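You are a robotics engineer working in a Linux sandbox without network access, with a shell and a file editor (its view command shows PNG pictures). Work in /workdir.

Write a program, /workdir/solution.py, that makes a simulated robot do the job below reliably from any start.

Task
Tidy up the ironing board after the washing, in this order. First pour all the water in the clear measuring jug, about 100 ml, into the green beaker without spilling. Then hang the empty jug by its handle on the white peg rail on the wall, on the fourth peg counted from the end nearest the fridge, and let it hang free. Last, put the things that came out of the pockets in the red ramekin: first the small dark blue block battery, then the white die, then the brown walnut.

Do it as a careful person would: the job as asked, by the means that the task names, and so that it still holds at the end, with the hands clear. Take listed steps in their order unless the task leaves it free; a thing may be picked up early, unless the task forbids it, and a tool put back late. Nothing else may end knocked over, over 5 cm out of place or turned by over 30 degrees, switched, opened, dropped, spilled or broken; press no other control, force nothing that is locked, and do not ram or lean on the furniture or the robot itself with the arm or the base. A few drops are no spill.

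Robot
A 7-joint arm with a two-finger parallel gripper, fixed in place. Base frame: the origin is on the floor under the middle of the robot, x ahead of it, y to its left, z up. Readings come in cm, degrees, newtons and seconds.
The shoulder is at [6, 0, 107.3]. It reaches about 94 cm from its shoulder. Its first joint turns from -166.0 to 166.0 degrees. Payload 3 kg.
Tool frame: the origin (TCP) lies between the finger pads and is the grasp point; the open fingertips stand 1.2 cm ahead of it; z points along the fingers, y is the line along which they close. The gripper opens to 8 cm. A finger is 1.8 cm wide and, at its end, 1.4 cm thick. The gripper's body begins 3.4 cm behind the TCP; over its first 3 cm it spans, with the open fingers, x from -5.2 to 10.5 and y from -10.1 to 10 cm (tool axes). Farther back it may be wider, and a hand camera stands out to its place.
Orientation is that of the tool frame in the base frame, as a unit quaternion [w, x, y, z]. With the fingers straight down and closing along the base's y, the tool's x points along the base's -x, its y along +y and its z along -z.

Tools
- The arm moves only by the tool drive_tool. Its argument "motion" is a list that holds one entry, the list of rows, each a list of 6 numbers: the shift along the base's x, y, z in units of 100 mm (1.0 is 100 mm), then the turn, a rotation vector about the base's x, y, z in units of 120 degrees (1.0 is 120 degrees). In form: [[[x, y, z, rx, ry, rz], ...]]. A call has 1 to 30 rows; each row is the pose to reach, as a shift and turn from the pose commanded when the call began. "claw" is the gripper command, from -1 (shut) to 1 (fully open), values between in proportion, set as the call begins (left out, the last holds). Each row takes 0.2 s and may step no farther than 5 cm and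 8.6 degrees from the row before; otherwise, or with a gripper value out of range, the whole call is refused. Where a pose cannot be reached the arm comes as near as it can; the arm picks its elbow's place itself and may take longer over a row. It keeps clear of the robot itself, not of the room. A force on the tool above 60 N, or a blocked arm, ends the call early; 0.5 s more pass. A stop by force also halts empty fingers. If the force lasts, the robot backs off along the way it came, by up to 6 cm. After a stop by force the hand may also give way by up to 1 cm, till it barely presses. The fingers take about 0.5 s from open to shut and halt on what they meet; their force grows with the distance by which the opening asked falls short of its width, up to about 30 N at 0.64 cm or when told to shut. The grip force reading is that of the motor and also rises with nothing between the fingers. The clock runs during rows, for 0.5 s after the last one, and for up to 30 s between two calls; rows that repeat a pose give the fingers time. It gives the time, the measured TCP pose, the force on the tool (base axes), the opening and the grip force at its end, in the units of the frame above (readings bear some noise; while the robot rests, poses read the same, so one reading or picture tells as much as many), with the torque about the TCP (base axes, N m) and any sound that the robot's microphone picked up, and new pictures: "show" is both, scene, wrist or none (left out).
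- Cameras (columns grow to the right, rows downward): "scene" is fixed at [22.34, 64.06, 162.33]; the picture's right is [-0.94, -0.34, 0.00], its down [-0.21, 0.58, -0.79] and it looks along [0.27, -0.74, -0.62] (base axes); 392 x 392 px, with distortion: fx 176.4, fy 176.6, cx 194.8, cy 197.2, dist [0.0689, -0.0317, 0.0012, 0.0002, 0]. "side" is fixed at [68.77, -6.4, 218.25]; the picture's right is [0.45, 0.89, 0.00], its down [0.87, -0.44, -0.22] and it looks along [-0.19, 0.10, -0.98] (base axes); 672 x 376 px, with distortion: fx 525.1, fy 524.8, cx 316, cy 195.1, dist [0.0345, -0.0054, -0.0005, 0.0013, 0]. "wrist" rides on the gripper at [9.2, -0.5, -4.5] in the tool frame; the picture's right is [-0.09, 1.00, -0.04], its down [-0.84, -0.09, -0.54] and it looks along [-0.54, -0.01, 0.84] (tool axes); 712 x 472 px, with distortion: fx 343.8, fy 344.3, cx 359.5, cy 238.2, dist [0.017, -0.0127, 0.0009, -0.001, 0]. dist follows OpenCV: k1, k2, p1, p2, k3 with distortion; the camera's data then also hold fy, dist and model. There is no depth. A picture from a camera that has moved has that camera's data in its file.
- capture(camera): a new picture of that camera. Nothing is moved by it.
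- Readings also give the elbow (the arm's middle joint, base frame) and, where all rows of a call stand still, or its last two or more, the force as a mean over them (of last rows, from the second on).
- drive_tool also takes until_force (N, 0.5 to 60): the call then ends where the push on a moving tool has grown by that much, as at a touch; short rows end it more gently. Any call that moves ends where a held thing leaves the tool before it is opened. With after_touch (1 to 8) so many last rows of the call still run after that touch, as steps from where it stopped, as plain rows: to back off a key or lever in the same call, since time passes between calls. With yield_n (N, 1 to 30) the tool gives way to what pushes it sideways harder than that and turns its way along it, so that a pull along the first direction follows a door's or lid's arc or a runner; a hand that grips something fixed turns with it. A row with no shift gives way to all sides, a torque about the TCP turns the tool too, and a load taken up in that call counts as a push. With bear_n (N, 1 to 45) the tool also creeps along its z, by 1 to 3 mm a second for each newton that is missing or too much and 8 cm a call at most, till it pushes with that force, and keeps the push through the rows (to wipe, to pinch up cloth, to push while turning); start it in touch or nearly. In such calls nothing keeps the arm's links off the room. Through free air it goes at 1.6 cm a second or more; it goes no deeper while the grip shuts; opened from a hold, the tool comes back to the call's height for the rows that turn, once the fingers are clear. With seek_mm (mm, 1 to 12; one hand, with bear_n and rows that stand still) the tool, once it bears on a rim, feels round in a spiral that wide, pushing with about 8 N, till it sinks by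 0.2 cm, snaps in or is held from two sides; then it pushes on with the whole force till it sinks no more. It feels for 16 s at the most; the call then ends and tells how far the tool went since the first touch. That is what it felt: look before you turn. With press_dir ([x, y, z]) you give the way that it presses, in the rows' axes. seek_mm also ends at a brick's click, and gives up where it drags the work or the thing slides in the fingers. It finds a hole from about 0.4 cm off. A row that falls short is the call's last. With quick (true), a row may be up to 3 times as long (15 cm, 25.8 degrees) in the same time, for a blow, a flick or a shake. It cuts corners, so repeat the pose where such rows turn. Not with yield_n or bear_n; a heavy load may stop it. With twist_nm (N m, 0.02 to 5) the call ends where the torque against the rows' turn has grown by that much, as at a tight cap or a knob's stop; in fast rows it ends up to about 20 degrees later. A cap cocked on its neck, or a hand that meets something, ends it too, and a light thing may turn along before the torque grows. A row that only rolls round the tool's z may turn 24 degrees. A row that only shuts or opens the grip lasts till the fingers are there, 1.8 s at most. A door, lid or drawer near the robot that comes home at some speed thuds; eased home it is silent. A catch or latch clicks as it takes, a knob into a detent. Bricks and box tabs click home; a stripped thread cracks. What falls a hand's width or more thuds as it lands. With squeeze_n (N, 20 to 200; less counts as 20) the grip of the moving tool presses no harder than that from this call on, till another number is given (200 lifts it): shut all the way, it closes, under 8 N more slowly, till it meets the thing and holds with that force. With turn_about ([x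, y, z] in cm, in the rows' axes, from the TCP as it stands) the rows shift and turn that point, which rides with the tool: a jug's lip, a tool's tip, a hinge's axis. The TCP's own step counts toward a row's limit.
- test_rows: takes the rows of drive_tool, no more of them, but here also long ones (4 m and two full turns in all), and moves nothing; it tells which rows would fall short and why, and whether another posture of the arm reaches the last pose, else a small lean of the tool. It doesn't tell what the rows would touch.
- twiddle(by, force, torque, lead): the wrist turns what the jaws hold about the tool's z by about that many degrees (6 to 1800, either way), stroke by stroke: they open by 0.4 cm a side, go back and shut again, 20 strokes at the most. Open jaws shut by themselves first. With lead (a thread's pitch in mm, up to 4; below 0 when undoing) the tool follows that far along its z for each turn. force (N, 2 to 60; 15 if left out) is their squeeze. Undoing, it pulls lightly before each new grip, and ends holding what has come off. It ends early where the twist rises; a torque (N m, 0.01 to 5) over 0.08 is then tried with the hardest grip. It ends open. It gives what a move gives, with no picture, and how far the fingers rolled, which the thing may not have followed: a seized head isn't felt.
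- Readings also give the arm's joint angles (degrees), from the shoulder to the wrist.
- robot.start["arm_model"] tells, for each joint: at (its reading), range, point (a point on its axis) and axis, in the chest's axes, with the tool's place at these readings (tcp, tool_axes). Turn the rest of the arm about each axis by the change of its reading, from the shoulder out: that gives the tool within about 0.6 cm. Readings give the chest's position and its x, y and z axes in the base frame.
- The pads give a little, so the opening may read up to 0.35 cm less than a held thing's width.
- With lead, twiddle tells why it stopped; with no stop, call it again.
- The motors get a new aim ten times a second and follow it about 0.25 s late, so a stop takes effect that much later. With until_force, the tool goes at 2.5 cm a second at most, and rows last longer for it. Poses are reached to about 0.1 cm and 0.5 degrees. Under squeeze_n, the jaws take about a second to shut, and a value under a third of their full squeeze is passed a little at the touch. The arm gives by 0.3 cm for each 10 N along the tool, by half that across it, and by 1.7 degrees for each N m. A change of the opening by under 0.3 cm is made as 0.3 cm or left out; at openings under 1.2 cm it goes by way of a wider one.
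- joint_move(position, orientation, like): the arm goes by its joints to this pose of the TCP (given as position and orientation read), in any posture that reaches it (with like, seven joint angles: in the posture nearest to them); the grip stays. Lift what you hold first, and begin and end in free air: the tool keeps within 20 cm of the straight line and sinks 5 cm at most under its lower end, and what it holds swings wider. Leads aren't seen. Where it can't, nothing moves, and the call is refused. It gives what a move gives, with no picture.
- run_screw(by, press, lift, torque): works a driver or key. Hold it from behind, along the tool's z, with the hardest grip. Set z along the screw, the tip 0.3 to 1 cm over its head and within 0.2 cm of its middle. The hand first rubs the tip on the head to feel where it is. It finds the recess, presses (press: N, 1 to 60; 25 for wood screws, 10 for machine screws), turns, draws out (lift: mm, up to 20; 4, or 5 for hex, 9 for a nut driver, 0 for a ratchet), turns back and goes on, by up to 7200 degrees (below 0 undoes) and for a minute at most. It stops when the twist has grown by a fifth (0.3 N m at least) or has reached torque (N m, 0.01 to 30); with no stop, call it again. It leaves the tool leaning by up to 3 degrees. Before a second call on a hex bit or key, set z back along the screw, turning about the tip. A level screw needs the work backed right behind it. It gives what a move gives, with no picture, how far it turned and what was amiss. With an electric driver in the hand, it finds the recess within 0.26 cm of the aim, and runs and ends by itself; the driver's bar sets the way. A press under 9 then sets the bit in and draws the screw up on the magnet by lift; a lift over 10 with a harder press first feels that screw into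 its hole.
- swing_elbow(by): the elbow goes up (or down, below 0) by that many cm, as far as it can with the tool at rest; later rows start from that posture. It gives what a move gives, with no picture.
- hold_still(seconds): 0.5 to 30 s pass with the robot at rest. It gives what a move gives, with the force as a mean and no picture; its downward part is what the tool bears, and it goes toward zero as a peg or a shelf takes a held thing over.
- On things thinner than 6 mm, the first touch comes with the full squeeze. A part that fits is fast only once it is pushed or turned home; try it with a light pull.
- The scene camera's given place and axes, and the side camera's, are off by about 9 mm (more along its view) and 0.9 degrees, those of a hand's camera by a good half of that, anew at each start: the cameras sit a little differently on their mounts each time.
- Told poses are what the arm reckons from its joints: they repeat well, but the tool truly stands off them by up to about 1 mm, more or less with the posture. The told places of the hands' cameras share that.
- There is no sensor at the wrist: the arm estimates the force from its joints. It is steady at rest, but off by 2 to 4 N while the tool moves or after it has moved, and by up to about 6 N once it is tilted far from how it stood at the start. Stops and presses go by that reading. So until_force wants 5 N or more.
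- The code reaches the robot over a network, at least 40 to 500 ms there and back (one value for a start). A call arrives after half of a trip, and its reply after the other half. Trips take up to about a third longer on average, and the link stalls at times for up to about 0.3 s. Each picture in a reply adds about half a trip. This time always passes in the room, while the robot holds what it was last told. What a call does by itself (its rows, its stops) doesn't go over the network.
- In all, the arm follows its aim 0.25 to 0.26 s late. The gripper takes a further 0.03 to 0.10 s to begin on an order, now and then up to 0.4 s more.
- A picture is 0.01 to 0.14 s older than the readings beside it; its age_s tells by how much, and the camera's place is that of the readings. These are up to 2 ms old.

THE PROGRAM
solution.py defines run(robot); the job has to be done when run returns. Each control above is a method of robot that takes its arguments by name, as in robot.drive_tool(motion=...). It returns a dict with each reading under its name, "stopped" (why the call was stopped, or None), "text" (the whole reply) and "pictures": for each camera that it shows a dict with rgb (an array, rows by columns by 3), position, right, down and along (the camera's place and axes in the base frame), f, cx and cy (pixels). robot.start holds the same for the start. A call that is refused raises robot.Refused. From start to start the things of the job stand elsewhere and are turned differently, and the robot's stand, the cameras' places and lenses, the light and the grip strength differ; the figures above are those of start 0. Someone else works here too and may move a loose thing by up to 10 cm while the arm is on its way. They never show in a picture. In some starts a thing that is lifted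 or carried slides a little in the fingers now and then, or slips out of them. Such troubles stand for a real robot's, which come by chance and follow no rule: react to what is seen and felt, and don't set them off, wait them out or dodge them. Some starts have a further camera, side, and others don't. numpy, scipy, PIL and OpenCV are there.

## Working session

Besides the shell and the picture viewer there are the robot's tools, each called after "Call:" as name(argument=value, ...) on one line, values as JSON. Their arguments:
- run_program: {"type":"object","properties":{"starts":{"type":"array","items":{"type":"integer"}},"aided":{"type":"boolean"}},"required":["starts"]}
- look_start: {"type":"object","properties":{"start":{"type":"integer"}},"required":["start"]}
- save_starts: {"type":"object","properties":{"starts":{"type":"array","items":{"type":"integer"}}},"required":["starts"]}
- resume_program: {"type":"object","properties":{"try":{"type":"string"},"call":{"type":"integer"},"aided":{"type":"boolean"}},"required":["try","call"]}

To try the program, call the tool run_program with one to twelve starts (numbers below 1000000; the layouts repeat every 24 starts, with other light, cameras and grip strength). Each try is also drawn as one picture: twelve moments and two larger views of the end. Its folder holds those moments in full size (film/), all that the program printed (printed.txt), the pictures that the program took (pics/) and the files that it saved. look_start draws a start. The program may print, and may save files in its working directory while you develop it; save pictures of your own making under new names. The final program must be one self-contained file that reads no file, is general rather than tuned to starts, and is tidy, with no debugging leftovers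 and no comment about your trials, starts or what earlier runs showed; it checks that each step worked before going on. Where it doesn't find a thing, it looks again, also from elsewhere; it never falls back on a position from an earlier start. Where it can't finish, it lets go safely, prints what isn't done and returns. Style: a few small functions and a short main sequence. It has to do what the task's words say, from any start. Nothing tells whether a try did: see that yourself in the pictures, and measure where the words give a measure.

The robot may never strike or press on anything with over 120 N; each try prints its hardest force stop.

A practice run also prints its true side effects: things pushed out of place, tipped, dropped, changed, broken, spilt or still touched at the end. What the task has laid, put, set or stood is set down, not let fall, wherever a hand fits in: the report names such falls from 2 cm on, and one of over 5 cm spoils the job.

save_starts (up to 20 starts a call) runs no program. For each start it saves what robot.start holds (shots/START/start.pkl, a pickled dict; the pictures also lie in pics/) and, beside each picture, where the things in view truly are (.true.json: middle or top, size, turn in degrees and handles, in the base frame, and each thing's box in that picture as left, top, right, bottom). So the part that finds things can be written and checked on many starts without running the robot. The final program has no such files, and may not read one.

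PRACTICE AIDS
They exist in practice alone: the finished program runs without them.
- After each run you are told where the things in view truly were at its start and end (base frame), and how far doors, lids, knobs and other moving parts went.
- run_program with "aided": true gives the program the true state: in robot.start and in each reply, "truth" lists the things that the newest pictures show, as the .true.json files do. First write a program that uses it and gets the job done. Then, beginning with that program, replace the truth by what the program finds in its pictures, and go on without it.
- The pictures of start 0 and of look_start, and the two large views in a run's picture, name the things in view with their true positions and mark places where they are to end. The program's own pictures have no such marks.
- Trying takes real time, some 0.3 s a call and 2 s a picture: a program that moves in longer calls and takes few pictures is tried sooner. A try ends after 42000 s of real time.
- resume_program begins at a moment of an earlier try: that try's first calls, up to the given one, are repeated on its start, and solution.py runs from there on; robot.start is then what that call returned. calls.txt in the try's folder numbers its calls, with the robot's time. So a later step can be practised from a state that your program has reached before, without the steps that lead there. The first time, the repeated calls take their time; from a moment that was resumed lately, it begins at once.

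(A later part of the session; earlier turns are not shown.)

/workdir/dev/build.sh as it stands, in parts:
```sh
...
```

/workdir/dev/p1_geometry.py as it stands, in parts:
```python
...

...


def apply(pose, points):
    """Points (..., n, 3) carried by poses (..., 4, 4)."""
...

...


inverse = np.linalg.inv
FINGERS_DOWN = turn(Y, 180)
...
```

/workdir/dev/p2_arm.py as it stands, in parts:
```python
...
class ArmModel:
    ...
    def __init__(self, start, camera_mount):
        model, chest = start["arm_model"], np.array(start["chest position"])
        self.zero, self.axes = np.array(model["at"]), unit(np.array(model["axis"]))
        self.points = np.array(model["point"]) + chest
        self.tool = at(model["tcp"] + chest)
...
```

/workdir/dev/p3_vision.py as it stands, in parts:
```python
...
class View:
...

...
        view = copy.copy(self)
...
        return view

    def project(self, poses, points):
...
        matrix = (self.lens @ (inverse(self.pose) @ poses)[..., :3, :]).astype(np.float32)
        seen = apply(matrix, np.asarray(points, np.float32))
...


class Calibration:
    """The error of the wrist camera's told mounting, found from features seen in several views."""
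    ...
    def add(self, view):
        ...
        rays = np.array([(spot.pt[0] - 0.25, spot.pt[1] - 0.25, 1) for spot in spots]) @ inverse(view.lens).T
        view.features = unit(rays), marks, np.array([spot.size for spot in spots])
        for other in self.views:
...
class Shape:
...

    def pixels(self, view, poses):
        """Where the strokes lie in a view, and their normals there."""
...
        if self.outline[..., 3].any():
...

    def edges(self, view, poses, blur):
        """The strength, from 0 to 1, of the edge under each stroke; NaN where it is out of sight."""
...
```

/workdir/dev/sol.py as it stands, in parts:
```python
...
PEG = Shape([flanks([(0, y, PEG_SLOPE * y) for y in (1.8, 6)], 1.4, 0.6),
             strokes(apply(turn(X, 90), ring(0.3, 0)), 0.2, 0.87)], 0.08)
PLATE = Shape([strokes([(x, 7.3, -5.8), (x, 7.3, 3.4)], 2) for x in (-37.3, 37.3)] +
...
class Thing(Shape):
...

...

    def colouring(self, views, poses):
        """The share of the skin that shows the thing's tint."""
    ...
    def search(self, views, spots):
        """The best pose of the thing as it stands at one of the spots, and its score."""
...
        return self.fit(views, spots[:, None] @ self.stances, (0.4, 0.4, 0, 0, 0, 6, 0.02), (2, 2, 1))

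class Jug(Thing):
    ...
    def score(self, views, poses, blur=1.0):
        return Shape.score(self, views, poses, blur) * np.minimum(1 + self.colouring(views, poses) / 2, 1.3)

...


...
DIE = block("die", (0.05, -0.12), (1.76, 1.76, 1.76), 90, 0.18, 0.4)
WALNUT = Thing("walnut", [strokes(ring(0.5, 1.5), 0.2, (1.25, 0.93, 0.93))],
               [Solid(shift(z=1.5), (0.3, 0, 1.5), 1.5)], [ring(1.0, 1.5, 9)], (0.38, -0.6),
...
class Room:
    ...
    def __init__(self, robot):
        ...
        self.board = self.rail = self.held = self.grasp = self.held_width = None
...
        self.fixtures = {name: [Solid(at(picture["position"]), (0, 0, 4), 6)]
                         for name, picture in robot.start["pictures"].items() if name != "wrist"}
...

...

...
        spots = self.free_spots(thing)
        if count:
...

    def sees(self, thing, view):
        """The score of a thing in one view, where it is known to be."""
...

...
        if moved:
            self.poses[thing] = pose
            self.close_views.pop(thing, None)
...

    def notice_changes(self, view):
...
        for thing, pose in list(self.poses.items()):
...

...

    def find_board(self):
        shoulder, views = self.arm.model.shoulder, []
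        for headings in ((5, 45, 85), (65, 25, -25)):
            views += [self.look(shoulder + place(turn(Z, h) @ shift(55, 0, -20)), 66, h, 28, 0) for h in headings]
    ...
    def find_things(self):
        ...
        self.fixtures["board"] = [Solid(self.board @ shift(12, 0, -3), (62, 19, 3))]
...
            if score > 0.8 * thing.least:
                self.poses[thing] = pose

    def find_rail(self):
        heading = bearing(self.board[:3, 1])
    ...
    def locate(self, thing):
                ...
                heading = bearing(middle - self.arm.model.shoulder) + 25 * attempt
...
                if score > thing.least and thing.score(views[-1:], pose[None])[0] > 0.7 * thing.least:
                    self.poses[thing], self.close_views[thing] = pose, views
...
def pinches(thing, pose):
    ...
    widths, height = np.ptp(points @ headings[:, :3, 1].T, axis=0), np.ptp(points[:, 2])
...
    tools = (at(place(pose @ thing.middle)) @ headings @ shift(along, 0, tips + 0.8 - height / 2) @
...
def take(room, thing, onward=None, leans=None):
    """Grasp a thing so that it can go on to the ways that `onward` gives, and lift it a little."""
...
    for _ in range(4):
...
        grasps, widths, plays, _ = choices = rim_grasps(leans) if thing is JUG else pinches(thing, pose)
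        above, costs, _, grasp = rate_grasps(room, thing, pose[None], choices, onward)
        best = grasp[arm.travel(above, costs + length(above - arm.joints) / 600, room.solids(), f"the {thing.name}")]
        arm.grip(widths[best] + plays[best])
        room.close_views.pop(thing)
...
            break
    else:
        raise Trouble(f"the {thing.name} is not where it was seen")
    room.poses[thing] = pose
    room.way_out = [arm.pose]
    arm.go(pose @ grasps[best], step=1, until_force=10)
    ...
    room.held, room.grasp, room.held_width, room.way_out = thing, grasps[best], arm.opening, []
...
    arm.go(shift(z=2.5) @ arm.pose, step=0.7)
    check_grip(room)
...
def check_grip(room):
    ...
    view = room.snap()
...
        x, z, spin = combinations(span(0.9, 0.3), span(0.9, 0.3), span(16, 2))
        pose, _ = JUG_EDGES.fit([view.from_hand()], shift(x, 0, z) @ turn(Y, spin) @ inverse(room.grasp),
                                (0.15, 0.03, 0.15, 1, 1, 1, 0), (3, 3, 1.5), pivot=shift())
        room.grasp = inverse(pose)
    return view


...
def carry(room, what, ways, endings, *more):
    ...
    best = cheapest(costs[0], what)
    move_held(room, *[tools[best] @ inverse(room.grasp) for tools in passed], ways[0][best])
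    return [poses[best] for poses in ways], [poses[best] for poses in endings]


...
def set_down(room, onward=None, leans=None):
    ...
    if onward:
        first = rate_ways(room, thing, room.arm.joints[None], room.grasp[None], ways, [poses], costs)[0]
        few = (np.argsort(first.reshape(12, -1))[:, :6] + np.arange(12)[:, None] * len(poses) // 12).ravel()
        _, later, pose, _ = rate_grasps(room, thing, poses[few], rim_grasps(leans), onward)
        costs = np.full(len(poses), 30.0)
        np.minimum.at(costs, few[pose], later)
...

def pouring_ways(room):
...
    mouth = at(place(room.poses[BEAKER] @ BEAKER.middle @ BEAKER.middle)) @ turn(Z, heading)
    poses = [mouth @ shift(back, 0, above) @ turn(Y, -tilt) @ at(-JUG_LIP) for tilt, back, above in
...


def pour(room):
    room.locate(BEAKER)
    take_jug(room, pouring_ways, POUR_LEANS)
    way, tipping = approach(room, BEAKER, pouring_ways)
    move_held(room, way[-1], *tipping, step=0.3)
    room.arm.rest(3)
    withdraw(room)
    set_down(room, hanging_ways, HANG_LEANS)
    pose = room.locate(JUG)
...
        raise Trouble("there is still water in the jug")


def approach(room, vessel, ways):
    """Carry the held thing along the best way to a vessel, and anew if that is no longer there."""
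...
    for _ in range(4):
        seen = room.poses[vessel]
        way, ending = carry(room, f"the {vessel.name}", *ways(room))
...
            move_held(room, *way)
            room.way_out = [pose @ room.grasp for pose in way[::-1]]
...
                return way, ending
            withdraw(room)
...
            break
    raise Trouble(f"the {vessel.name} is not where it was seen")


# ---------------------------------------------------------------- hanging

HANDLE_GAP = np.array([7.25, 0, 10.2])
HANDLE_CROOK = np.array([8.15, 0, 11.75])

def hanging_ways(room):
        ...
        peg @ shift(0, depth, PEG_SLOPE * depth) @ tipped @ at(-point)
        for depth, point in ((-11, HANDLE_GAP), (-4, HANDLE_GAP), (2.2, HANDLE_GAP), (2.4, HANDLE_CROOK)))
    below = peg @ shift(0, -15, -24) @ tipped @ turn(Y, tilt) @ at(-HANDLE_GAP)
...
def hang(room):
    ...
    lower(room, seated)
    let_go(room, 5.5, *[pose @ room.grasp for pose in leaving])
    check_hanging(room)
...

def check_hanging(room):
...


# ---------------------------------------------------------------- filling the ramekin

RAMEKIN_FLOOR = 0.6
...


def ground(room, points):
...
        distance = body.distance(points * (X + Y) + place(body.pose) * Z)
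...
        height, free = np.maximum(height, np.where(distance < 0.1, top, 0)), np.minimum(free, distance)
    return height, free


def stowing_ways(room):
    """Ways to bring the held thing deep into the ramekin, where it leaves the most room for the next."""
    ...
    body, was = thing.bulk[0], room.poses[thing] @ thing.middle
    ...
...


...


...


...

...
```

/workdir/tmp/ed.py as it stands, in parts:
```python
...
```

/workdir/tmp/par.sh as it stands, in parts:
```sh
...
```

View /workdir/tmp/o.png

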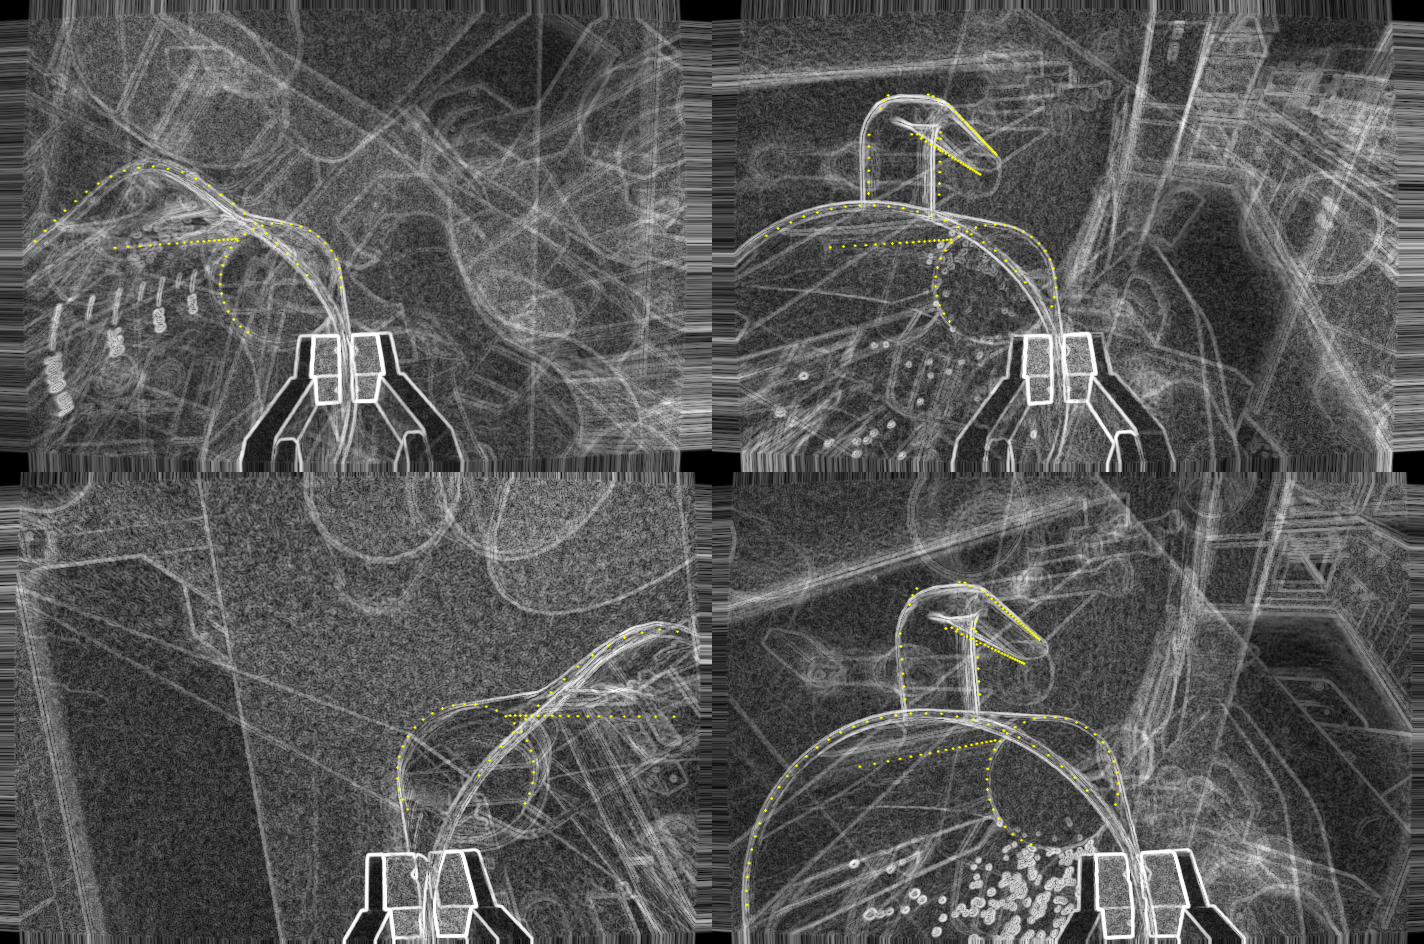

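```bash
cd /workdir
python3 - <<'EOF'
import sys; sys.path.insert(0,'tmp')
from ed import *
cut('p3_vision','    def pixels(self','    def edges(self','''    def pixels(self, view, poses):
        """Where the strokes lie in a view, and their normals there."""
        points, half_axes = self.outline[..., :3], np.abs(self.outline[..., 3:]) + 1e-3
        if self.outline[..., 3].any():
            sight = (place(inverse(poses) @ view.pose)[:, None] - points[:, 3]) / half_axes[:, 3]
            along = unit((points[:, -1] - points[:, 0]) / half_axes[:, 3])
            across = np.cross(along, sight)
            sine = 1 / np.maximum(length(across), 1)[..., None]
            outward = sine * (sine * np.cross(across, along) + np.sign(self.outline[:, 0, 3:4]) * across * np.sqrt(1 - sine ** 2))
            points = points + half_axes * outward[:, :, None].astype(np.float32)
        pixels = view.project(poses, points.reshape(*points.shape[:-3], -1, 3)).reshape(len(poses), -1, 6, 2)
        return pixels, unit((pixels[:, :, -1:] - pixels[:, :, :1])[..., ::-1] * np.float32([1, -1]))

''')
sub('p1_geometry','def apply(','''def unit(vector):
    return vector / (length(vector)[..., None] + 1e-9)


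def apply(''')
cut('p3_vision','    def project(self','class Calibration','''    def without(self, things):
        """The same view with no tints where it shows these things, given with their poses."""
        view = copy.copy(self)
        view.tints = self.tints.copy()
        for thing, pose in things.items():
            pixels = thing.pixels(self, pose[None])[0].reshape(-1, 2).astype(np.int32)
            if (length(pixels) < 3000).any():
                cv2.fillConvexPoly(view.tints, cv2.convexHull(pixels[length(pixels) < 3000]), (np.nan, np.nan))
        return view

    def project(self, poses, points):
        """The pixels of points that are carried by poses; far off for those behind the camera."""
        matrix = (self.lens @ (inverse(self.pose) @ poses)[..., :3, :]).astype(np.float32)
        seen = apply(matrix, np.asarray(points, np.float32))
        return np.where(seen[..., 2:] > 0, seen[..., :2] / np.maximum(seen[..., 2:], 0.5), -1e4)


''')
import re
for f in ('p3_vision','p4_things','p5_room'):
    s=open(f'dev/{f}.py').read(); s=re.sub(r'(\.project\((?:[^()]|\([^()]*\))*\))\[0\]',r'\1',s); open(f'dev/{f}.py','w').write(s)
sub('p3_vision','rays / length(rays)[:, None]','unit(rays)')
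sub('p2_arm','''np.array(model["axis"])
        self.axes /= length(self.axes)[:, None]''','''unit(np.array(model["axis"]))''')
sub('p4_things','0.2, -0.87)','0.2, 0.87)'); sub('p4_things','(-1.25, -0.93, -0.93)','(1.25, 0.93, 0.93)')
sub('p4_things','''        spots = spots[np.argsort(-self.score(views, spots, 2))[:30]]
''','''        for count, yaws in ((300, [0]), (30, [0, 45, 90, 135])):
            spots = spots[np.argsort(-np.max([self.score(views, spots @ turn(Z, yaw), 2) for yaw in yaws], 0))[:count]]
''')
sub('p4_things','''    def colouring(self''','''    def shown(self, view, pose):
        """The share of the skin that is in sight."""
        return np.isfinite(sample(view.tints, view.project(pose[None], self.skin))).mean()

    def colouring(self''')
sub('p4_things','''/ 2, 1.3)
''','''/ 2, 1.3)

    def holds_water(self, view, pose):
        """Whether, seen from above, its bottom is less red than its wall."""
        bottom, wall = (np.nanmedian(sample(view.tints, view.project(pose[None], points))[..., 0])
                        for points in (ring(3.8, 1), ring(5.5, 5)))
        return bottom - wall < 0.45 * self.tint[0]
''')
cut('p5_room','        self.poses, self.close_views, self.put_away','        self.fixtures = ','''        self.loose, self.poses, self.close_views, self.rail_views = list(THINGS), {}, {}, []
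        self.lifted, self.contents, self.way_out = set(), {}, []
''')
cut('p5_room','    def sees(','    def find_board','''    def clear_of(self, view, *but):
        return view.without({thing: pose for thing, pose in self.poses.items() if thing not in (self.held, *but)})

    def search(self, thing, views, count=None):
        """A thing's best pose and score, anywhere on the board or on so many spots around where it was."""
        spots = self.free_spots(thing)
        if count:
            spots = spots[np.argsort(length(place(spots) - place(self.poses[thing])))[:count]]
        return thing.search([self.clear_of(view, thing, JUG) for view in views], spots)

    def sees(self, thing, view):
        """The score of a thing in one view, where it is known to be."""
        return thing.score([view], shift(*combinations(*[span(0.24, 0.08)] * 3)) @ self.poses[thing]).max()

    def follow(self, thing, view):
        """Whether a view shows a thing to stand elsewhere; its pose then follows."""
        pose, score = self.search(thing, [view], 450)
        moved = score > max(thing.least + 0.05, self.sees(thing, view) + 0.13) and thing.shown(view, pose) > 0.5
        if moved:
            self.poses[thing] = pose
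            self.close_views.pop(thing, None)
        return moved

    def notice_changes(self, view):
        """Follow the things that should be plain to see in a view, but are not."""
        for thing, pose in list(self.poses.items()):
            if thing not in (self.held, JUG) and length(place(pose) - place(view.pose)) < 50:
                if thing.shown(self.clear_of(view, thing), pose) > 0.9 and self.sees(thing, view) < 0.7 * thing.least:
                    self.follow(thing, view)

    def still_there(self, thing, pose, view):
        """Whether a view leaves no doubt that a thing still has this pose."""
        if self.poses[thing] is not pose or thing.shown(view, pose) < 0.25:
            return self.poses[thing] is pose
        return not self.follow(thing, view) and self.sees(thing, view) > 0.6 * thing.least

''')
cut('p5_room','        self.poses, self.close_views = {thing','    def find_rail','''        self.poses, self.close_views = {}, {}
        for thing in self.loose:
            pose, score = self.search(thing, views)
            if score > 0.8 * thing.least:
                self.poses[thing] = pose

''')
cut('p5_room','                sides = (','                if score > thing.least and','''                sides = ((-60, 35), (60, 35), (0, 0)) if thing in (JUG, RAMEKIN) else ((-60, 25), (60, 25))
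                views = [self.look(middle, 32 if thing is JUG else 25, heading + swing, pitch) for swing, pitch in sides]
                pose, score = self.search(thing, views, 450)
''')
sub('p5_room','''        return self.poses[thing]
''','''        return self.poses[thing]

    def put_away(self, thing):
        self.loose.remove(thing)
        del self.poses[thing]
''')
cut('p6_hands','    arm = room.arm\n    for _ in range(4):\n        pose = room.locate','    room.way_out = [arm.pose]','''    arm, pose = room.arm, shift()
    for _ in range(4):
        before, pose = pose, room.locate(thing)
        grasps, widths, plays, _ = choices = rim_grasps(leans) if thing is JUG else pinches(thing, pose)
        above, costs, _, grasp = rate_grasps(room, thing, pose[None], choices, onward)
        best = grasp[arm.travel(above, costs + length(above - arm.joints) / 600, room.solids(), f"the {thing.name}")]
        arm.grip(widths[best] + plays[best])
        room.close_views.pop(thing)
        if room.still_there(thing, pose, room.snap()) or length(place(pose) - place(before)) < 0.3:
            break
    else:
        raise Trouble(f"the {thing.name} is not where it was seen")
    room.poses[thing] = pose
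''')
sub('p6_hands','''    arm.go(shift(z=2.5)''','''    room.lifted.add(thing)
    arm.go(shift(z=2.5)''')
sub('p6_hands','''        room.grasp = inverse(pose)
''','''        room.grasp = inverse(pose)
    return view
''')
sub('p6_hands','    if room.held is JUG:\n        x, z','    if room.held is JUG and False:\n        x, z')
sub('p6_hands','''ways[0][best])
    check_grip(room)
''','''ways[0][best])
''')
sub('p6_hands','tips = 0.7 if thing is WALNUT else max(0.6, height - 1.4)','tips = 0.9 if thing is WALNUT else max(0.6, height - 1.3)')
sub('p6_hands','''[poses], costs)
    move_held(room, way[-1])
''','''[poses], costs)
    check_grip(room)
    move_held(room, way[-1])
''')
cut('p7_job','def pouring_ways','# ---------------------------------------------------------------- hanging','''def pouring_ways(room):
    """Ways to tip the jug over the beaker from any side. They begin high up, with the beaker in view."""
    heading, ahead = combinations(np.arange(0, 360, 15), (5, 1))
    mouth = at(place(room.poses[BEAKER] @ BEAKER.middle @ BEAKER.middle)) @ turn(Z, heading)
    poses = [mouth @ shift(back, 0, above) @ turn(Y, -tilt) @ at(-JUG_LIP) for tilt, back, above in
             ((30, -ahead, 14), (55, 0.6, 3), (75, 0.6, 1.4), (102, 0.4, 1.4))]
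    return poses[:2], poses[2:], 1 - ahead / 5


def pour(room):
    room.locate(BEAKER)
    take_jug(room, pouring_ways, POUR_LEANS)
    way, tipping = approach(room, BEAKER, pouring_ways)
    move_held(room, way[-1], *tipping, step=0.3)
    room.arm.rest(3)
    withdraw(room)
    set_down(room, hanging_ways, HANG_LEANS)
    pose = room.locate(JUG)
    if JUG.holds_water(room.close_views[JUG][-1], pose):
        raise Trouble("there is still water in the jug")


def approach(room, vessel, ways):
    """Carry the held thing along the best way to a vessel, and anew if that is no longer there."""
    room.close_views.pop(vessel, None)
    for _ in range(4):
        seen = room.poses[vessel]
        way, ending = carry(room, f"the {vessel.name}", *ways(room))
        if room.still_there(vessel, seen, check_grip(room)):
            move_held(room, *way)
            room.way_out = [pose @ room.grasp for pose in way[::-1]]
            if room.still_there(vessel, seen, check_grip(room)):
                return way, ending
            withdraw(room)
        elif room.poses[vessel] is seen:
            break
    raise Trouble(f"the {vessel.name} is not where it was seen")


''')
sub('p7_job','np.array([8.0, 0, 11.6])','np.array([8.15, 0, 11.75])')
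sub('p7_job','(2, HANDLE_GAP), (2, HANDLE_CROOK)','(2.2, HANDLE_GAP), (2.4, HANDLE_CROOK)')
sub('p7_job','''    room.put_away.append(JUG)
    let_go(room, 2.5,''','''    let_go(room, 5.5,''')
cut('p7_job','def check_hanging','# ---------------------------------------------------------------- filling','''def check_hanging(room):
    peg, released = room.rail @ PEG_PLACES[PEG_NUMBER - 1], room.poses[JUG]
    views = [room.look(place(released @ JUG.middle), 32, bearing(peg[:3, 1]) + swing, 70) for swing in (-25, 25)]
    depth, roll, yaw, tilt = combinations(np.arange(1.5, 6, 0.7), span(10, 5), span(15, 5), span(10, 5))
    guesses = (peg @ shift(0, depth, PEG_SLOPE * depth) @ turn(Z, yaw) @ turn(X, roll) @ turn(Y, tilt) @
               attitude(inverse(peg) @ released) @ at(-HANDLE_CROOK))
    pose, score = JUG.fit(views, guesses, (0.3, 0.3, 0.3, 2, 2, 2, 0), (3, 2, 1))
    if score < JUG.least:
        del room.poses[JUG]
        raise Trouble("the jug does not hang on the peg")
    room.fixtures["jug"] = [solid.carried(pose) for solid in JUG.bulk]
    room.put_away(JUG)


''')
cut('p7_job','FINGER_BACK','def stowing_ways','''FINGER_BACK = [(0, 1.2), *np.linspace((1.4, 1.2), (2.6, -2.2), 7), (5, -3.2)]
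RELEASE_PLAY = 0.6


def ground(room, points):
    """Below points, given from the ramekin's foot: the height of it or its contents, and the free floor around."""
    radius = length(points[..., :2])
    height, free = np.interp(radius, (3.25, 3.85), (RAMEKIN_FLOOR, 4.4)), 3.6 - radius
    for thing, pose in room.contents.items():
        body = thing.bulk[0].carried(pose)
        distance = body.distance(points * (X + Y) + place(body.pose) * Z)
        top = 2 * place(body.pose)[2] - RAMEKIN_FLOOR + 0.2
        height, free = np.maximum(height, np.where(distance < 0.1, top, 0)), np.minimum(free, distance)
    return height, free


''')
sub('p7_job','''    spots = np.stack(combinations(span(2.4, 0.3), span(2.4, 0.3), 0), -1)
    spots = foot + spots[length(spots) < 2.45]
''','''    spots = disc(2.45, 0.3)
''')
sub('p1_geometry','inverse = np.linalg.inv','''def disc(radius, step):
    points = np.stack(combinations(span(radius, step), span(radius, step), 0), -1)
    return points[length(points) <= radius]


inverse = np.linalg.inv''')
sub('p7_job','falls = heights - RAMEKIN_FLOOR - place(was)[2]','falls = foot[2] + heights - RAMEKIN_FLOOR - place(was)[2]')
sub('p7_job','ring(12, 0, 9)[1:], ring(24, 0, 13)[1:]','ring(11, 0, 9)[1:], ring(21, 0, 13)[1:]')
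sub('p7_job','tilts / (12 if thing is BATTERY else 50)','tilts / 50 + (thing is BATTERY) * np.maximum(tilts - 22, 0) / 4')
cut('p7_job','    poses = at(spots[spot] * (X + Y))','# ---------------------------------------------------------------- the job','''    poses = at(foot + spots[spot]) @ shift(z=heights) @ spins
    pose, height = combinations(np.arange(len(poses)), (13, 20))
    ways = [shift(z=z - heights[pose]) @ poses[pose] for z in (height, 8)]
    return ways, [poses[pose]], costs[pose] + height / 20, [RAMEKIN]


def stow(room, thing):
    if not lies_inside(room, thing):
        take(room, thing)
        way, (pose,) = approach(room, RAMEKIN, stowing_ways)
        lower(room, pose)
        let_go(room, RELEASE_PLAY, way[-1] @ room.grasp)
        if not lies_inside(room, thing):
            raise Trouble(f"the {thing.name} is not in the ramekin")
    room.put_away(thing)


def lies_inside(room, thing):
    """Look into the ramekin: note how its contents lie, and tell whether the thing is among them."""
    foot = at(place(room.locate(RAMEKIN)))
    for inside in [*room.contents, *room.lifted & {thing}]:
        pose, score = inside.search(room.close_views[RAMEKIN][-1:], foot @ at(disc(2.5, 0.5) + RAMEKIN_FLOOR * Z))
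        if score > 0.26:
            room.contents[inside] = inverse(foot) @ pose
    return thing in room.contents


''')
s=open('tmp/com.py').read()
s=s.replace("c,d=view.project(np.eye(4),np.array([crop[0]]));","c=view.project(np.eye(4),np.array([crop[0]])); d=apply(inverse(view.pose),np.array([crop[0]]))[:,2:];"); open('tmp/com.py','w').write(s)
s=open('tmp/mock.py').read()
s=s.replace("def still_there(s,t)","def still_there(s,*t)").replace("'check_grip check_hanging check_stowed check_empty'","'check_grip'").replace("JUG.colouring=lambda *a:[0]","""def _ch(room): room.fixtures['jug']=[s.carried(room.poses[JUG]) for s in JUG.bulk]; room.put_away(JUG)
sol.check_hanging=_ch; sol.lies_inside=lambda room,t: t in room.contents
JUG.holds_water=lambda *a:False""").replace("s.close_views[t]=[]","s.close_views[t]=[0]")
s=s.replace("""        LG(room,play,*w)""","""            th=room.held; R=(p@inverse(was))[:3,:3]; ax=np.cross(R@Z,Z); q=turn(unit(ax),np.degrees(np.arcsin(length(ax))))@attitude(p)
            room.contents[th]=at((place(p)-place(room.poses[RAMEKIN]))*(X+Y)+(was[2,3]-m.z+.6)*Z)@q@inverse(th.middle)
        LG(room,play,*w)""")
open('tmp/mock.py','w').write(s)
s=open('dev/wrap.py').read()
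s=s.replace("check_stowed","lies_inside").replace("    cg=check_grip","""    hook(Room,'still_there',lambda r,s,t,p,v: say(f'v{v.n} still',t.name,r,f'shown {t.shown(v,p):.2f} sees {s.sees(t,v):.2f}'))
    hook(Room,'follow',lambda r,s,t,v: r and say(f'FOLLOWED',t.name,place(s.poses[t])))
    cg=check_grip""")
open('dev/wrap.py','w').write(s)
EOF
dev/build.sh wrap && tmp/par.sh tmp/mock.py 8 1 5 9 && python3 tmp/t27.py
```

```text
8 [jug 1.9] beak 1.7 down 4.9 [jug 2.8] peg 2.3 [bat 2.6] rame -4.4 (r1.2 f1.2 t11) [die 3.0] !! there is no clear way to the ramekin 168s cpu29
1 [jug 2.9] beak 2.4 down 5.1 [jug 2.9] peg 2.3 [bat 2.3] rame -4.9 (r1.1 f0.6 t11) [die 3.0] rame -2.4 (r1.3 f1.2 t11) [wal 3.9] rame 8.1 (r1.6 f1.9 t21) 204s cpu33
5 [jug 3.3] beak 2.1 down 4.3 [jug 2.7] peg 2.0 [bat 2.5] rame -5.0 (r1.2 f0.9 t11) [die 3.1] rame -2.9 (r1.3 f1.1 t11) [wal 2.7] rame 7.7 (r1.2 f1.9 t21) 190s cpu34
9 [jug 2.8] beak 2.0 down 5.0 [jug 2.8] peg 2.4 [bat 2.3] rame -2.4 (r1.2 f0.7 t21) [die 3.6] rame 3.9 (r1.3 f1.8 t24) [wal 2.3] rame 10.7 (r0.7 f2.4 t21) 209s cpu31
[0.48] [0.58] [0.5] [0.07] 0.5108309986332297
```

```bash
cd /workdir && python3 - <<'EOF'
import sys; sys.path.insert(0,'tmp')
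from ed import *
sub('p7_job','(13, 20))','(8, 13, 20))'); sub('p7_job','costs[pose] + height / 20, [RAMEKIN]','costs[pose] + np.abs(height - 13) / 8, [RAMEKIN]')
EOF
dev/build.sh wrap && tmp/par.sh tmp/mock.py 8 10
```

```text
8 [jug 1.9] beak 1.7 down 4.9 [jug 2.8] peg 2.3 [bat 2.6] rame -5.0 (r1.2 f1.2 t11) [die 3.0] rame -2.6 (r1.2 f1.3 t21) [wal 2.4] rame 6.3 (r0.9 f1.9 t21) 215s cpu35
10 [jug 2.1] beak 1.6 down 4.5 [jug 2.7] peg 2.0 [bat 2.3] rame -5.3 (r1.2 f1.1 t11) [die 3.6] rame -2.6 (r1.3 f0.8 t21) [wal 5.4] rame 9.5 (r1.8 f1.9 t27) 216s cpu37
```

Call:
run_program(starts=[0,1,3,4,6,7,9,10,11,12,13,14], aided=true)

```text
start 0: the program did not end by itself; ended at 96 s after 50 calls; force stops 0; side effects: measuring jug is still touched; picture: runs/014_start0/film.png
truly, at the start (base frame, cm): measuring jug middle [73.6, 7.0, 95.0], turned 41.0 degrees; picnic beaker middle [35.5, 44.3, 92.5], turned 8.0 degrees; nine volt battery middle [47.3, 4.0, 89.0], turned -20.0 degrees; ramekin middle [65.6, -9.7, 89.8], turned 5.0 degrees; die middle [55.6, 21.8, 88.7], turned 73.0 degrees; walnut middle [61.2, -19.5, 89.2], turned 111.0 degrees
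truly, at the end (base frame, cm): measuring jug middle [73.4, 7.4, 97.3], turned 41.0 degrees; picnic beaker middle [35.5, 44.3, 92.5], turned 8.0 degrees; nine volt battery middle [47.3, 4.0, 89.0], turned -20.0 degrees; ramekin middle [65.6, -9.7, 89.8], turned 5.0 degrees; die middle [55.6, 21.8, 88.7], turned 73.0 degrees; walnut middle [61.2, -19.5, 89.2], turned 111.0 degrees; dosing ball middle [78.4, -5.0, 90.5], turned -139.0 degrees; ironing board middle [60.1, 6.9, 43.7], turned -49.0 degrees

start 1: the program did not end by itself; ended at 85 s after 42 calls; force stops 0; side effects: none; picture: runs/014_start1/film.png
truly, at the start (base frame, cm): measuring jug middle [29.9, 37.3, 94.2], turned 104.0 degrees; picnic beaker middle [27.0, 59.9, 91.7], turned -92.0 degrees; nine volt battery middle [75.8, 32.7, 88.2], turned 72.0 degrees; ramekin middle [64.4, 38.0, 89.1], turned -49.0 degrees; die middle [58.7, 55.2, 87.9], turned 146.0 degrees; walnut middle [74.0, 45.0, 88.4], turned -41.0 degrees
truly, at the end (base frame, cm): measuring jug middle [29.9, 37.3, 94.2], turned 104.0 degrees; picnic beaker middle [27.0, 59.9, 91.7], turned -92.0 degrees; nine volt battery middle [75.8, 32.7, 88.2], turned 72.0 degrees; ramekin middle [64.4, 38.0, 89.1], turned -49.0 degrees; die middle [58.7, 55.2, 87.9], turned 146.0 degrees; walnut middle [74.0, 45.0, 88.4], turned -41.0 degrees; ironing board middle [53.1, 44.7, 42.9], turned 2.0 degrees

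start 3: the program ran to its end; ended at 417 s after 206 calls; force stops 0; side effects: none; picture: runs/014_start3/film.png
truly, at the start (base frame, cm): measuring jug middle [40.5, 36.9, 94.7], turned 81.0 degrees; picnic beaker middle [11.3, 29.7, 92.2], turned 59.0 degrees; nine volt battery middle [64.8, 29.7, 88.8], turned 155.0 degrees; ramekin middle [55.2, 46.1, 89.6], turned 66.0 degrees; die middle [45.0, 24.2, 88.3], turned -163.0 degrees; walnut middle [77.7, 21.1, 89.0], turned -52.0 degrees
truly, at the end (base frame, cm): measuring jug middle [44.0, 66.9, 134.9], turned 14.0 degrees; picnic beaker middle [11.3, 29.7, 92.2], turned 59.0 degrees; nine volt battery middle [56.2, 45.0, 89.4], turned -163.0 degrees; ramekin middle [55.7, 45.8, 89.6], turned 63.0 degrees; die middle [55.3, 47.2, 88.9], turned -77.0 degrees; walnut middle [55.0, 47.8, 91.5], turned -139.0 degrees; dosing ball middle [74.7, 45.0, 90.2], turned -85.0 degrees; ironing board middle [54.2, 37.2, 43.4], turned 5.0 degrees
All done.

start 4: the program ran to its end; ended at 271 s after 111 calls; force stops 0; side effects: measuring jug is still touched; picture: runs/014_start4/film.png
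truly, at the start (base frame, cm): measuring jug middle [39.4, 57.5, 95.1], turned -62.0 degrees; picnic beaker middle [29.7, 33.5, 92.6], turned -38.0 degrees; nine volt battery middle [58.0, 38.2, 89.1], turned -39.0 degrees; ramekin middle [58.2, 30.8, 90.0], turned 22.0 degrees; die middle [55.7, 57.6, 88.7], turned -35.0 degrees; walnut middle [68.0, 30.4, 89.3], turned 78.0 degrees
truly, at the end (base frame, cm): measuring jug middle [48.9, 51.3, 95.3], turned -35.0 degrees; picnic beaker middle [29.7, 33.5, 92.6], turned -38.0 degrees; nine volt battery middle [58.0, 38.2, 89.1], turned -39.0 degrees; ramekin middle [58.2, 30.8, 90.0], turned 22.0 degrees; die middle [55.7, 57.6, 88.7], turned -35.0 degrees; walnut middle [68.0, 30.4, 89.3], turned 78.0 degrees; ironing board middle [53.9, 46.0, 43.8], turned -1.0 degrees; dosing ball middle [75.0, 51.8, 90.6], turned -91.0 degrees
Trouble: the jug did not get down to its place.
Trouble: the jug did not get down to its place.
Trouble: the jug did not get down to its place.
Trouble: the jug did not get down to its place.
Not done: hanging up the jug, putting the battery in the ramekin, putting the die in the ramekin, putting the walnut in the ramekin.

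start 6: the program did not end by itself; ended at 80 s after 40 calls; force stops 0; side effects: none; picture: runs/014_start6/film.png
truly, at the start (base frame, cm): measuring jug middle [-0.6, 60.2, 94.7], turned -158.0 degrees; picnic beaker middle [-0.5, 44.0, 92.3], turned -20.0 degrees; nine volt battery middle [22.9, 62.5, 88.8], turned 10.0 degrees; ramekin middle [29.7, 40.9, 89.6], turned 82.0 degrees; die middle [13.8, 67.6, 88.4], turned -140.0 degrees; walnut middle [51.4, 40.1, 89.0], turned 166.0 degrees
truly, at the end (base frame, cm): measuring jug middle [-0.6, 60.2, 94.7], turned -158.0 degrees; picnic beaker middle [-0.5, 44.0, 92.3], turned -20.0 degrees; nine volt battery middle [22.9, 62.5, 88.8], turned 10.0 degrees; ramekin middle [29.7, 40.9, 89.6], turned 82.0 degrees; die middle [13.8, 67.6, 88.4], turned -140.0 degrees; walnut middle [51.4, 40.1, 89.0], turned 166.0 degrees

start 7: the program did not end by itself; ended at 73 s after 36 calls; force stops 0; side effects: none; picture: runs/014_start7/film.png
truly, at the start (base frame, cm): measuring jug middle [39.0, 50.9, 94.7], turned 83.0 degrees; picnic beaker middle [17.9, 33.2, 92.2], turned -116.0 degrees; nine volt battery middle [48.1, 35.5, 88.7], turned 114.0 degrees; ramekin middle [67.3, 51.2, 89.5], turned -7.0 degrees; die middle [57.9, 45.8, 88.3], turned -65.0 degrees; walnut middle [68.1, 32.0, 88.9], turned -131.0 degrees
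truly, at the end (base frame, cm): measuring jug middle [39.0, 50.9, 94.7], turned 83.0 degrees; picnic beaker middle [17.9, 33.2, 92.2], turned -116.0 degrees; nine volt battery middle [48.1, 35.5, 88.7], turned 114.0 degrees; ramekin middle [67.3, 51.2, 89.5], turned -7.0 degrees; die middle [57.9, 45.8, 88.3], turned -65.0 degrees; walnut middle [68.1, 32.0, 88.9], turned -131.0 degrees

start 9: the program ran to its end; ended at 394 s after 194 calls; force stops 0; side effects: none; picture: runs/014_start9/film.png
truly, at the start (base frame, cm): measuring jug middle [39.0, 48.6, 96.1], turned 180.0 degrees; picnic beaker middle [17.0, 37.4, 93.6], turned -99.0 degrees; nine volt battery middle [58.7, 54.0, 90.2], turned -91.0 degrees; ramekin middle [68.2, 59.2, 91.0], turned 46.0 degrees; die middle [78.8, 40.1, 89.7], turned -60.0 degrees; walnut middle [66.3, 39.7, 90.4], turned -174.0 degrees
truly, at the end (base frame, cm): measuring jug middle [40.2, 62.1, 136.3], turned 14.0 degrees; picnic beaker middle [17.0, 37.4, 93.6], turned -99.0 degrees; nine volt battery middle [69.7, 59.3, 90.8], turned -103.0 degrees; ramekin middle [68.6, 59.3, 91.0], turned 45.0 degrees; die middle [67.0, 58.6, 90.3], turned -45.0 degrees; walnut middle [67.0, 58.6, 92.7], turned 47.0 degrees; dosing ball middle [81.7, 49.2, 91.6], turned -91.0 degrees; ironing board middle [60.6, 43.4, 44.8], turned -1.0 degrees
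All done.

start 10: the program ran to its end; ended at 304 s after 119 calls; force stops 0; side effects: measuring jug is still touched; picture: runs/014_start10/film.png
truly, at the start (base frame, cm): measuring jug middle [51.5, 34.7, 94.3], turned 33.0 degrees; picnic beaker middle [19.2, 58.0, 91.9], turned -114.0 degrees; nine volt battery middle [47.7, 14.8, 88.4], turned 53.0 degrees; ramekin middle [65.0, 25.8, 89.2], turned 75.0 degrees; die middle [61.2, 50.0, 88.0], turned -129.0 degrees; walnut middle [79.9, 26.9, 88.6], turned 77.0 degrees
truly, at the end (base frame, cm): measuring jug middle [68.7, 2.3, 94.9], turned -92.0 degrees; picnic beaker middle [19.2, 58.0, 91.9], turned -114.0 degrees; nine volt battery middle [47.7, 14.8, 88.4], turned 53.0 degrees; ramekin middle [65.0, 25.8, 89.2], turned 75.0 degrees; die middle [61.2, 50.0, 88.0], turned -129.0 degrees; walnut middle [79.9, 26.9, 88.6], turned 77.0 degrees; dosing ball middle [72.7, 18.8, 89.8], turned -141.0 degrees; ironing board middle [54.8, 31.3, 43.0], turned -51.0 degrees
Trouble: the handle does not go over the peg.
Trouble: the jug did not get down to its place.
Trouble: the jug did not get down to its place.
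Trouble: the jug did not get down to its place.
Not done: hanging up the jug, putting the battery in the ramekin, putting the die in the ramekin, putting the walnut in the ramekin.

start 11: the program ran to its end; ended at 419 s after 195 calls; force stops 0; side effects: none; picture: runs/014_start11/film.png
truly, at the start (base frame, cm): measuring jug middle [28.7, 39.0, 95.3], turned 6.0 degrees; picnic beaker middle [5.5, 42.9, 92.8], turned 124.0 degrees; nine volt battery middle [66.3, 35.8, 89.3], turned 103.0 degrees; ramekin middle [43.5, 41.2, 90.2], turned -96.0 degrees; die middle [44.3, 50.9, 88.9], turned 81.0 degrees; walnut middle [59.0, 28.6, 89.5], turned -9.0 degrees
truly, at the end (base frame, cm): measuring jug middle [40.0, 62.5, 135.4], turned 15.0 degrees; picnic beaker middle [5.5, 42.9, 92.8], turned 124.0 degrees; nine volt battery middle [42.7, 41.8, 89.9], turned 74.0 degrees; ramekin middle [43.4, 41.3, 90.2], turned -97.0 degrees; die middle [45.1, 40.9, 89.5], turned 158.0 degrees; walnut middle [45.2, 40.3, 91.8], turned 45.0 degrees; ironing board middle [42.8, 44.0, 44.0], turned 1.0 degrees; dosing ball middle [63.8, 50.3, 90.8], turned -89.0 degrees
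All done.

start 12: the program ran to its end; ended at 431 s after 214 calls; force stops 0; side effects: none; picture: runs/014_start12/film.png
truly, at the start (base frame, cm): measuring jug middle [56.8, 49.1, 95.0], turned -34.0 degrees; picnic beaker middle [35.5, 26.0, 92.6], turned -170.0 degrees; nine volt battery middle [75.7, 25.8, 89.1], turned 27.0 degrees; ramekin middle [77.7, 40.5, 89.9], turned -109.0 degrees; die middle [74.5, 53.0, 88.7], turned 93.0 degrees; walnut middle [83.2, 21.7, 89.3], turned -65.0 degrees
truly, at the end (base frame, cm): measuring jug middle [44.6, 59.1, 135.2], turned 7.0 degrees; picnic beaker middle [35.5, 26.0, 92.6], turned -170.0 degrees; nine volt battery middle [78.8, 41.6, 89.7], turned -21.0 degrees; ramekin middle [78.9, 40.5, 89.9], turned -99.0 degrees; die middle [79.7, 38.8, 89.3], turned 73.0 degrees; walnut middle [79.9, 38.7, 91.8], turned 52.0 degrees; dosing ball middle [88.0, 42.5, 90.5], turned -96.0 degrees; ironing board middle [66.4, 38.7, 43.7], turned -6.0 degrees
Trouble: the arm did not get through (stopped in row 9: the force on the tool changed by as much as was asked; the commanded pose now lies on the row's line, as far along as the tool got).
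All done.

start 13: the program did not end by itself; ended at 108 s after 49 calls; force stops 0; side effects: none; picture: runs/014_start13/film.png
truly, at the start (base frame, cm): measuring jug middle [23.9, 47.7, 95.9], turned -112.0 degrees; picnic beaker middle [12.8, 70.5, 93.4], turned 143.0 degrees; nine volt battery middle [55.6, 41.0, 90.0], turned 80.0 degrees; ramekin middle [45.4, 27.3, 90.8], turned 31.0 degrees; die middle [50.6, 33.3, 89.5], turned -22.0 degrees; walnut middle [55.7, 27.8, 90.2], turned -128.0 degrees
truly, at the end (base frame, cm): measuring jug middle [23.9, 47.7, 95.9], turned -112.0 degrees; picnic beaker middle [12.8, 70.5, 93.4], turned 143.0 degrees; nine volt battery middle [55.6, 41.0, 90.0], turned 80.0 degrees; ramekin middle [45.4, 27.3, 90.8], turned 31.0 degrees; die middle [50.6, 33.3, 89.5], turned -22.0 degrees; walnut middle [55.7, 27.8, 90.2], turned -128.0 degrees; ironing board middle [42.4, 45.5, 44.6], turned -45.0 degrees

start 14: the program did not end by itself; ended at 103 s after 54 calls; force stops 0; side effects: measuring jug is still touched; picture: runs/014_start14/film.png
truly, at the start (base frame, cm): measuring jug middle [9.2, 36.2, 96.1], turned -155.0 degrees; picnic beaker middle [3.8, 54.5, 93.6], turned 127.0 degrees; nine volt battery middle [34.1, 35.9, 90.1], turned 33.0 degrees; ramekin middle [58.7, 40.1, 90.9], turned 124.0 degrees; die middle [42.5, 55.9, 89.7], turned 170.0 degrees; walnut middle [60.8, 31.9, 90.3], turned -43.0 degrees
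truly, at the end (base frame, cm): measuring jug middle [8.9, 36.5, 98.4], turned -157.0 degrees; picnic beaker middle [3.8, 54.5, 93.6], turned 127.0 degrees; nine volt battery middle [34.1, 35.9, 90.1], turned 33.0 degrees; ramekin middle [58.7, 40.1, 90.9], turned 124.0 degrees; die middle [42.5, 55.9, 89.7], turned 170.0 degrees; walnut middle [60.8, 31.9, 90.3], turned -43.0 degrees; ironing board middle [43.1, 43.1, 44.7], turned 0.0 degrees
```

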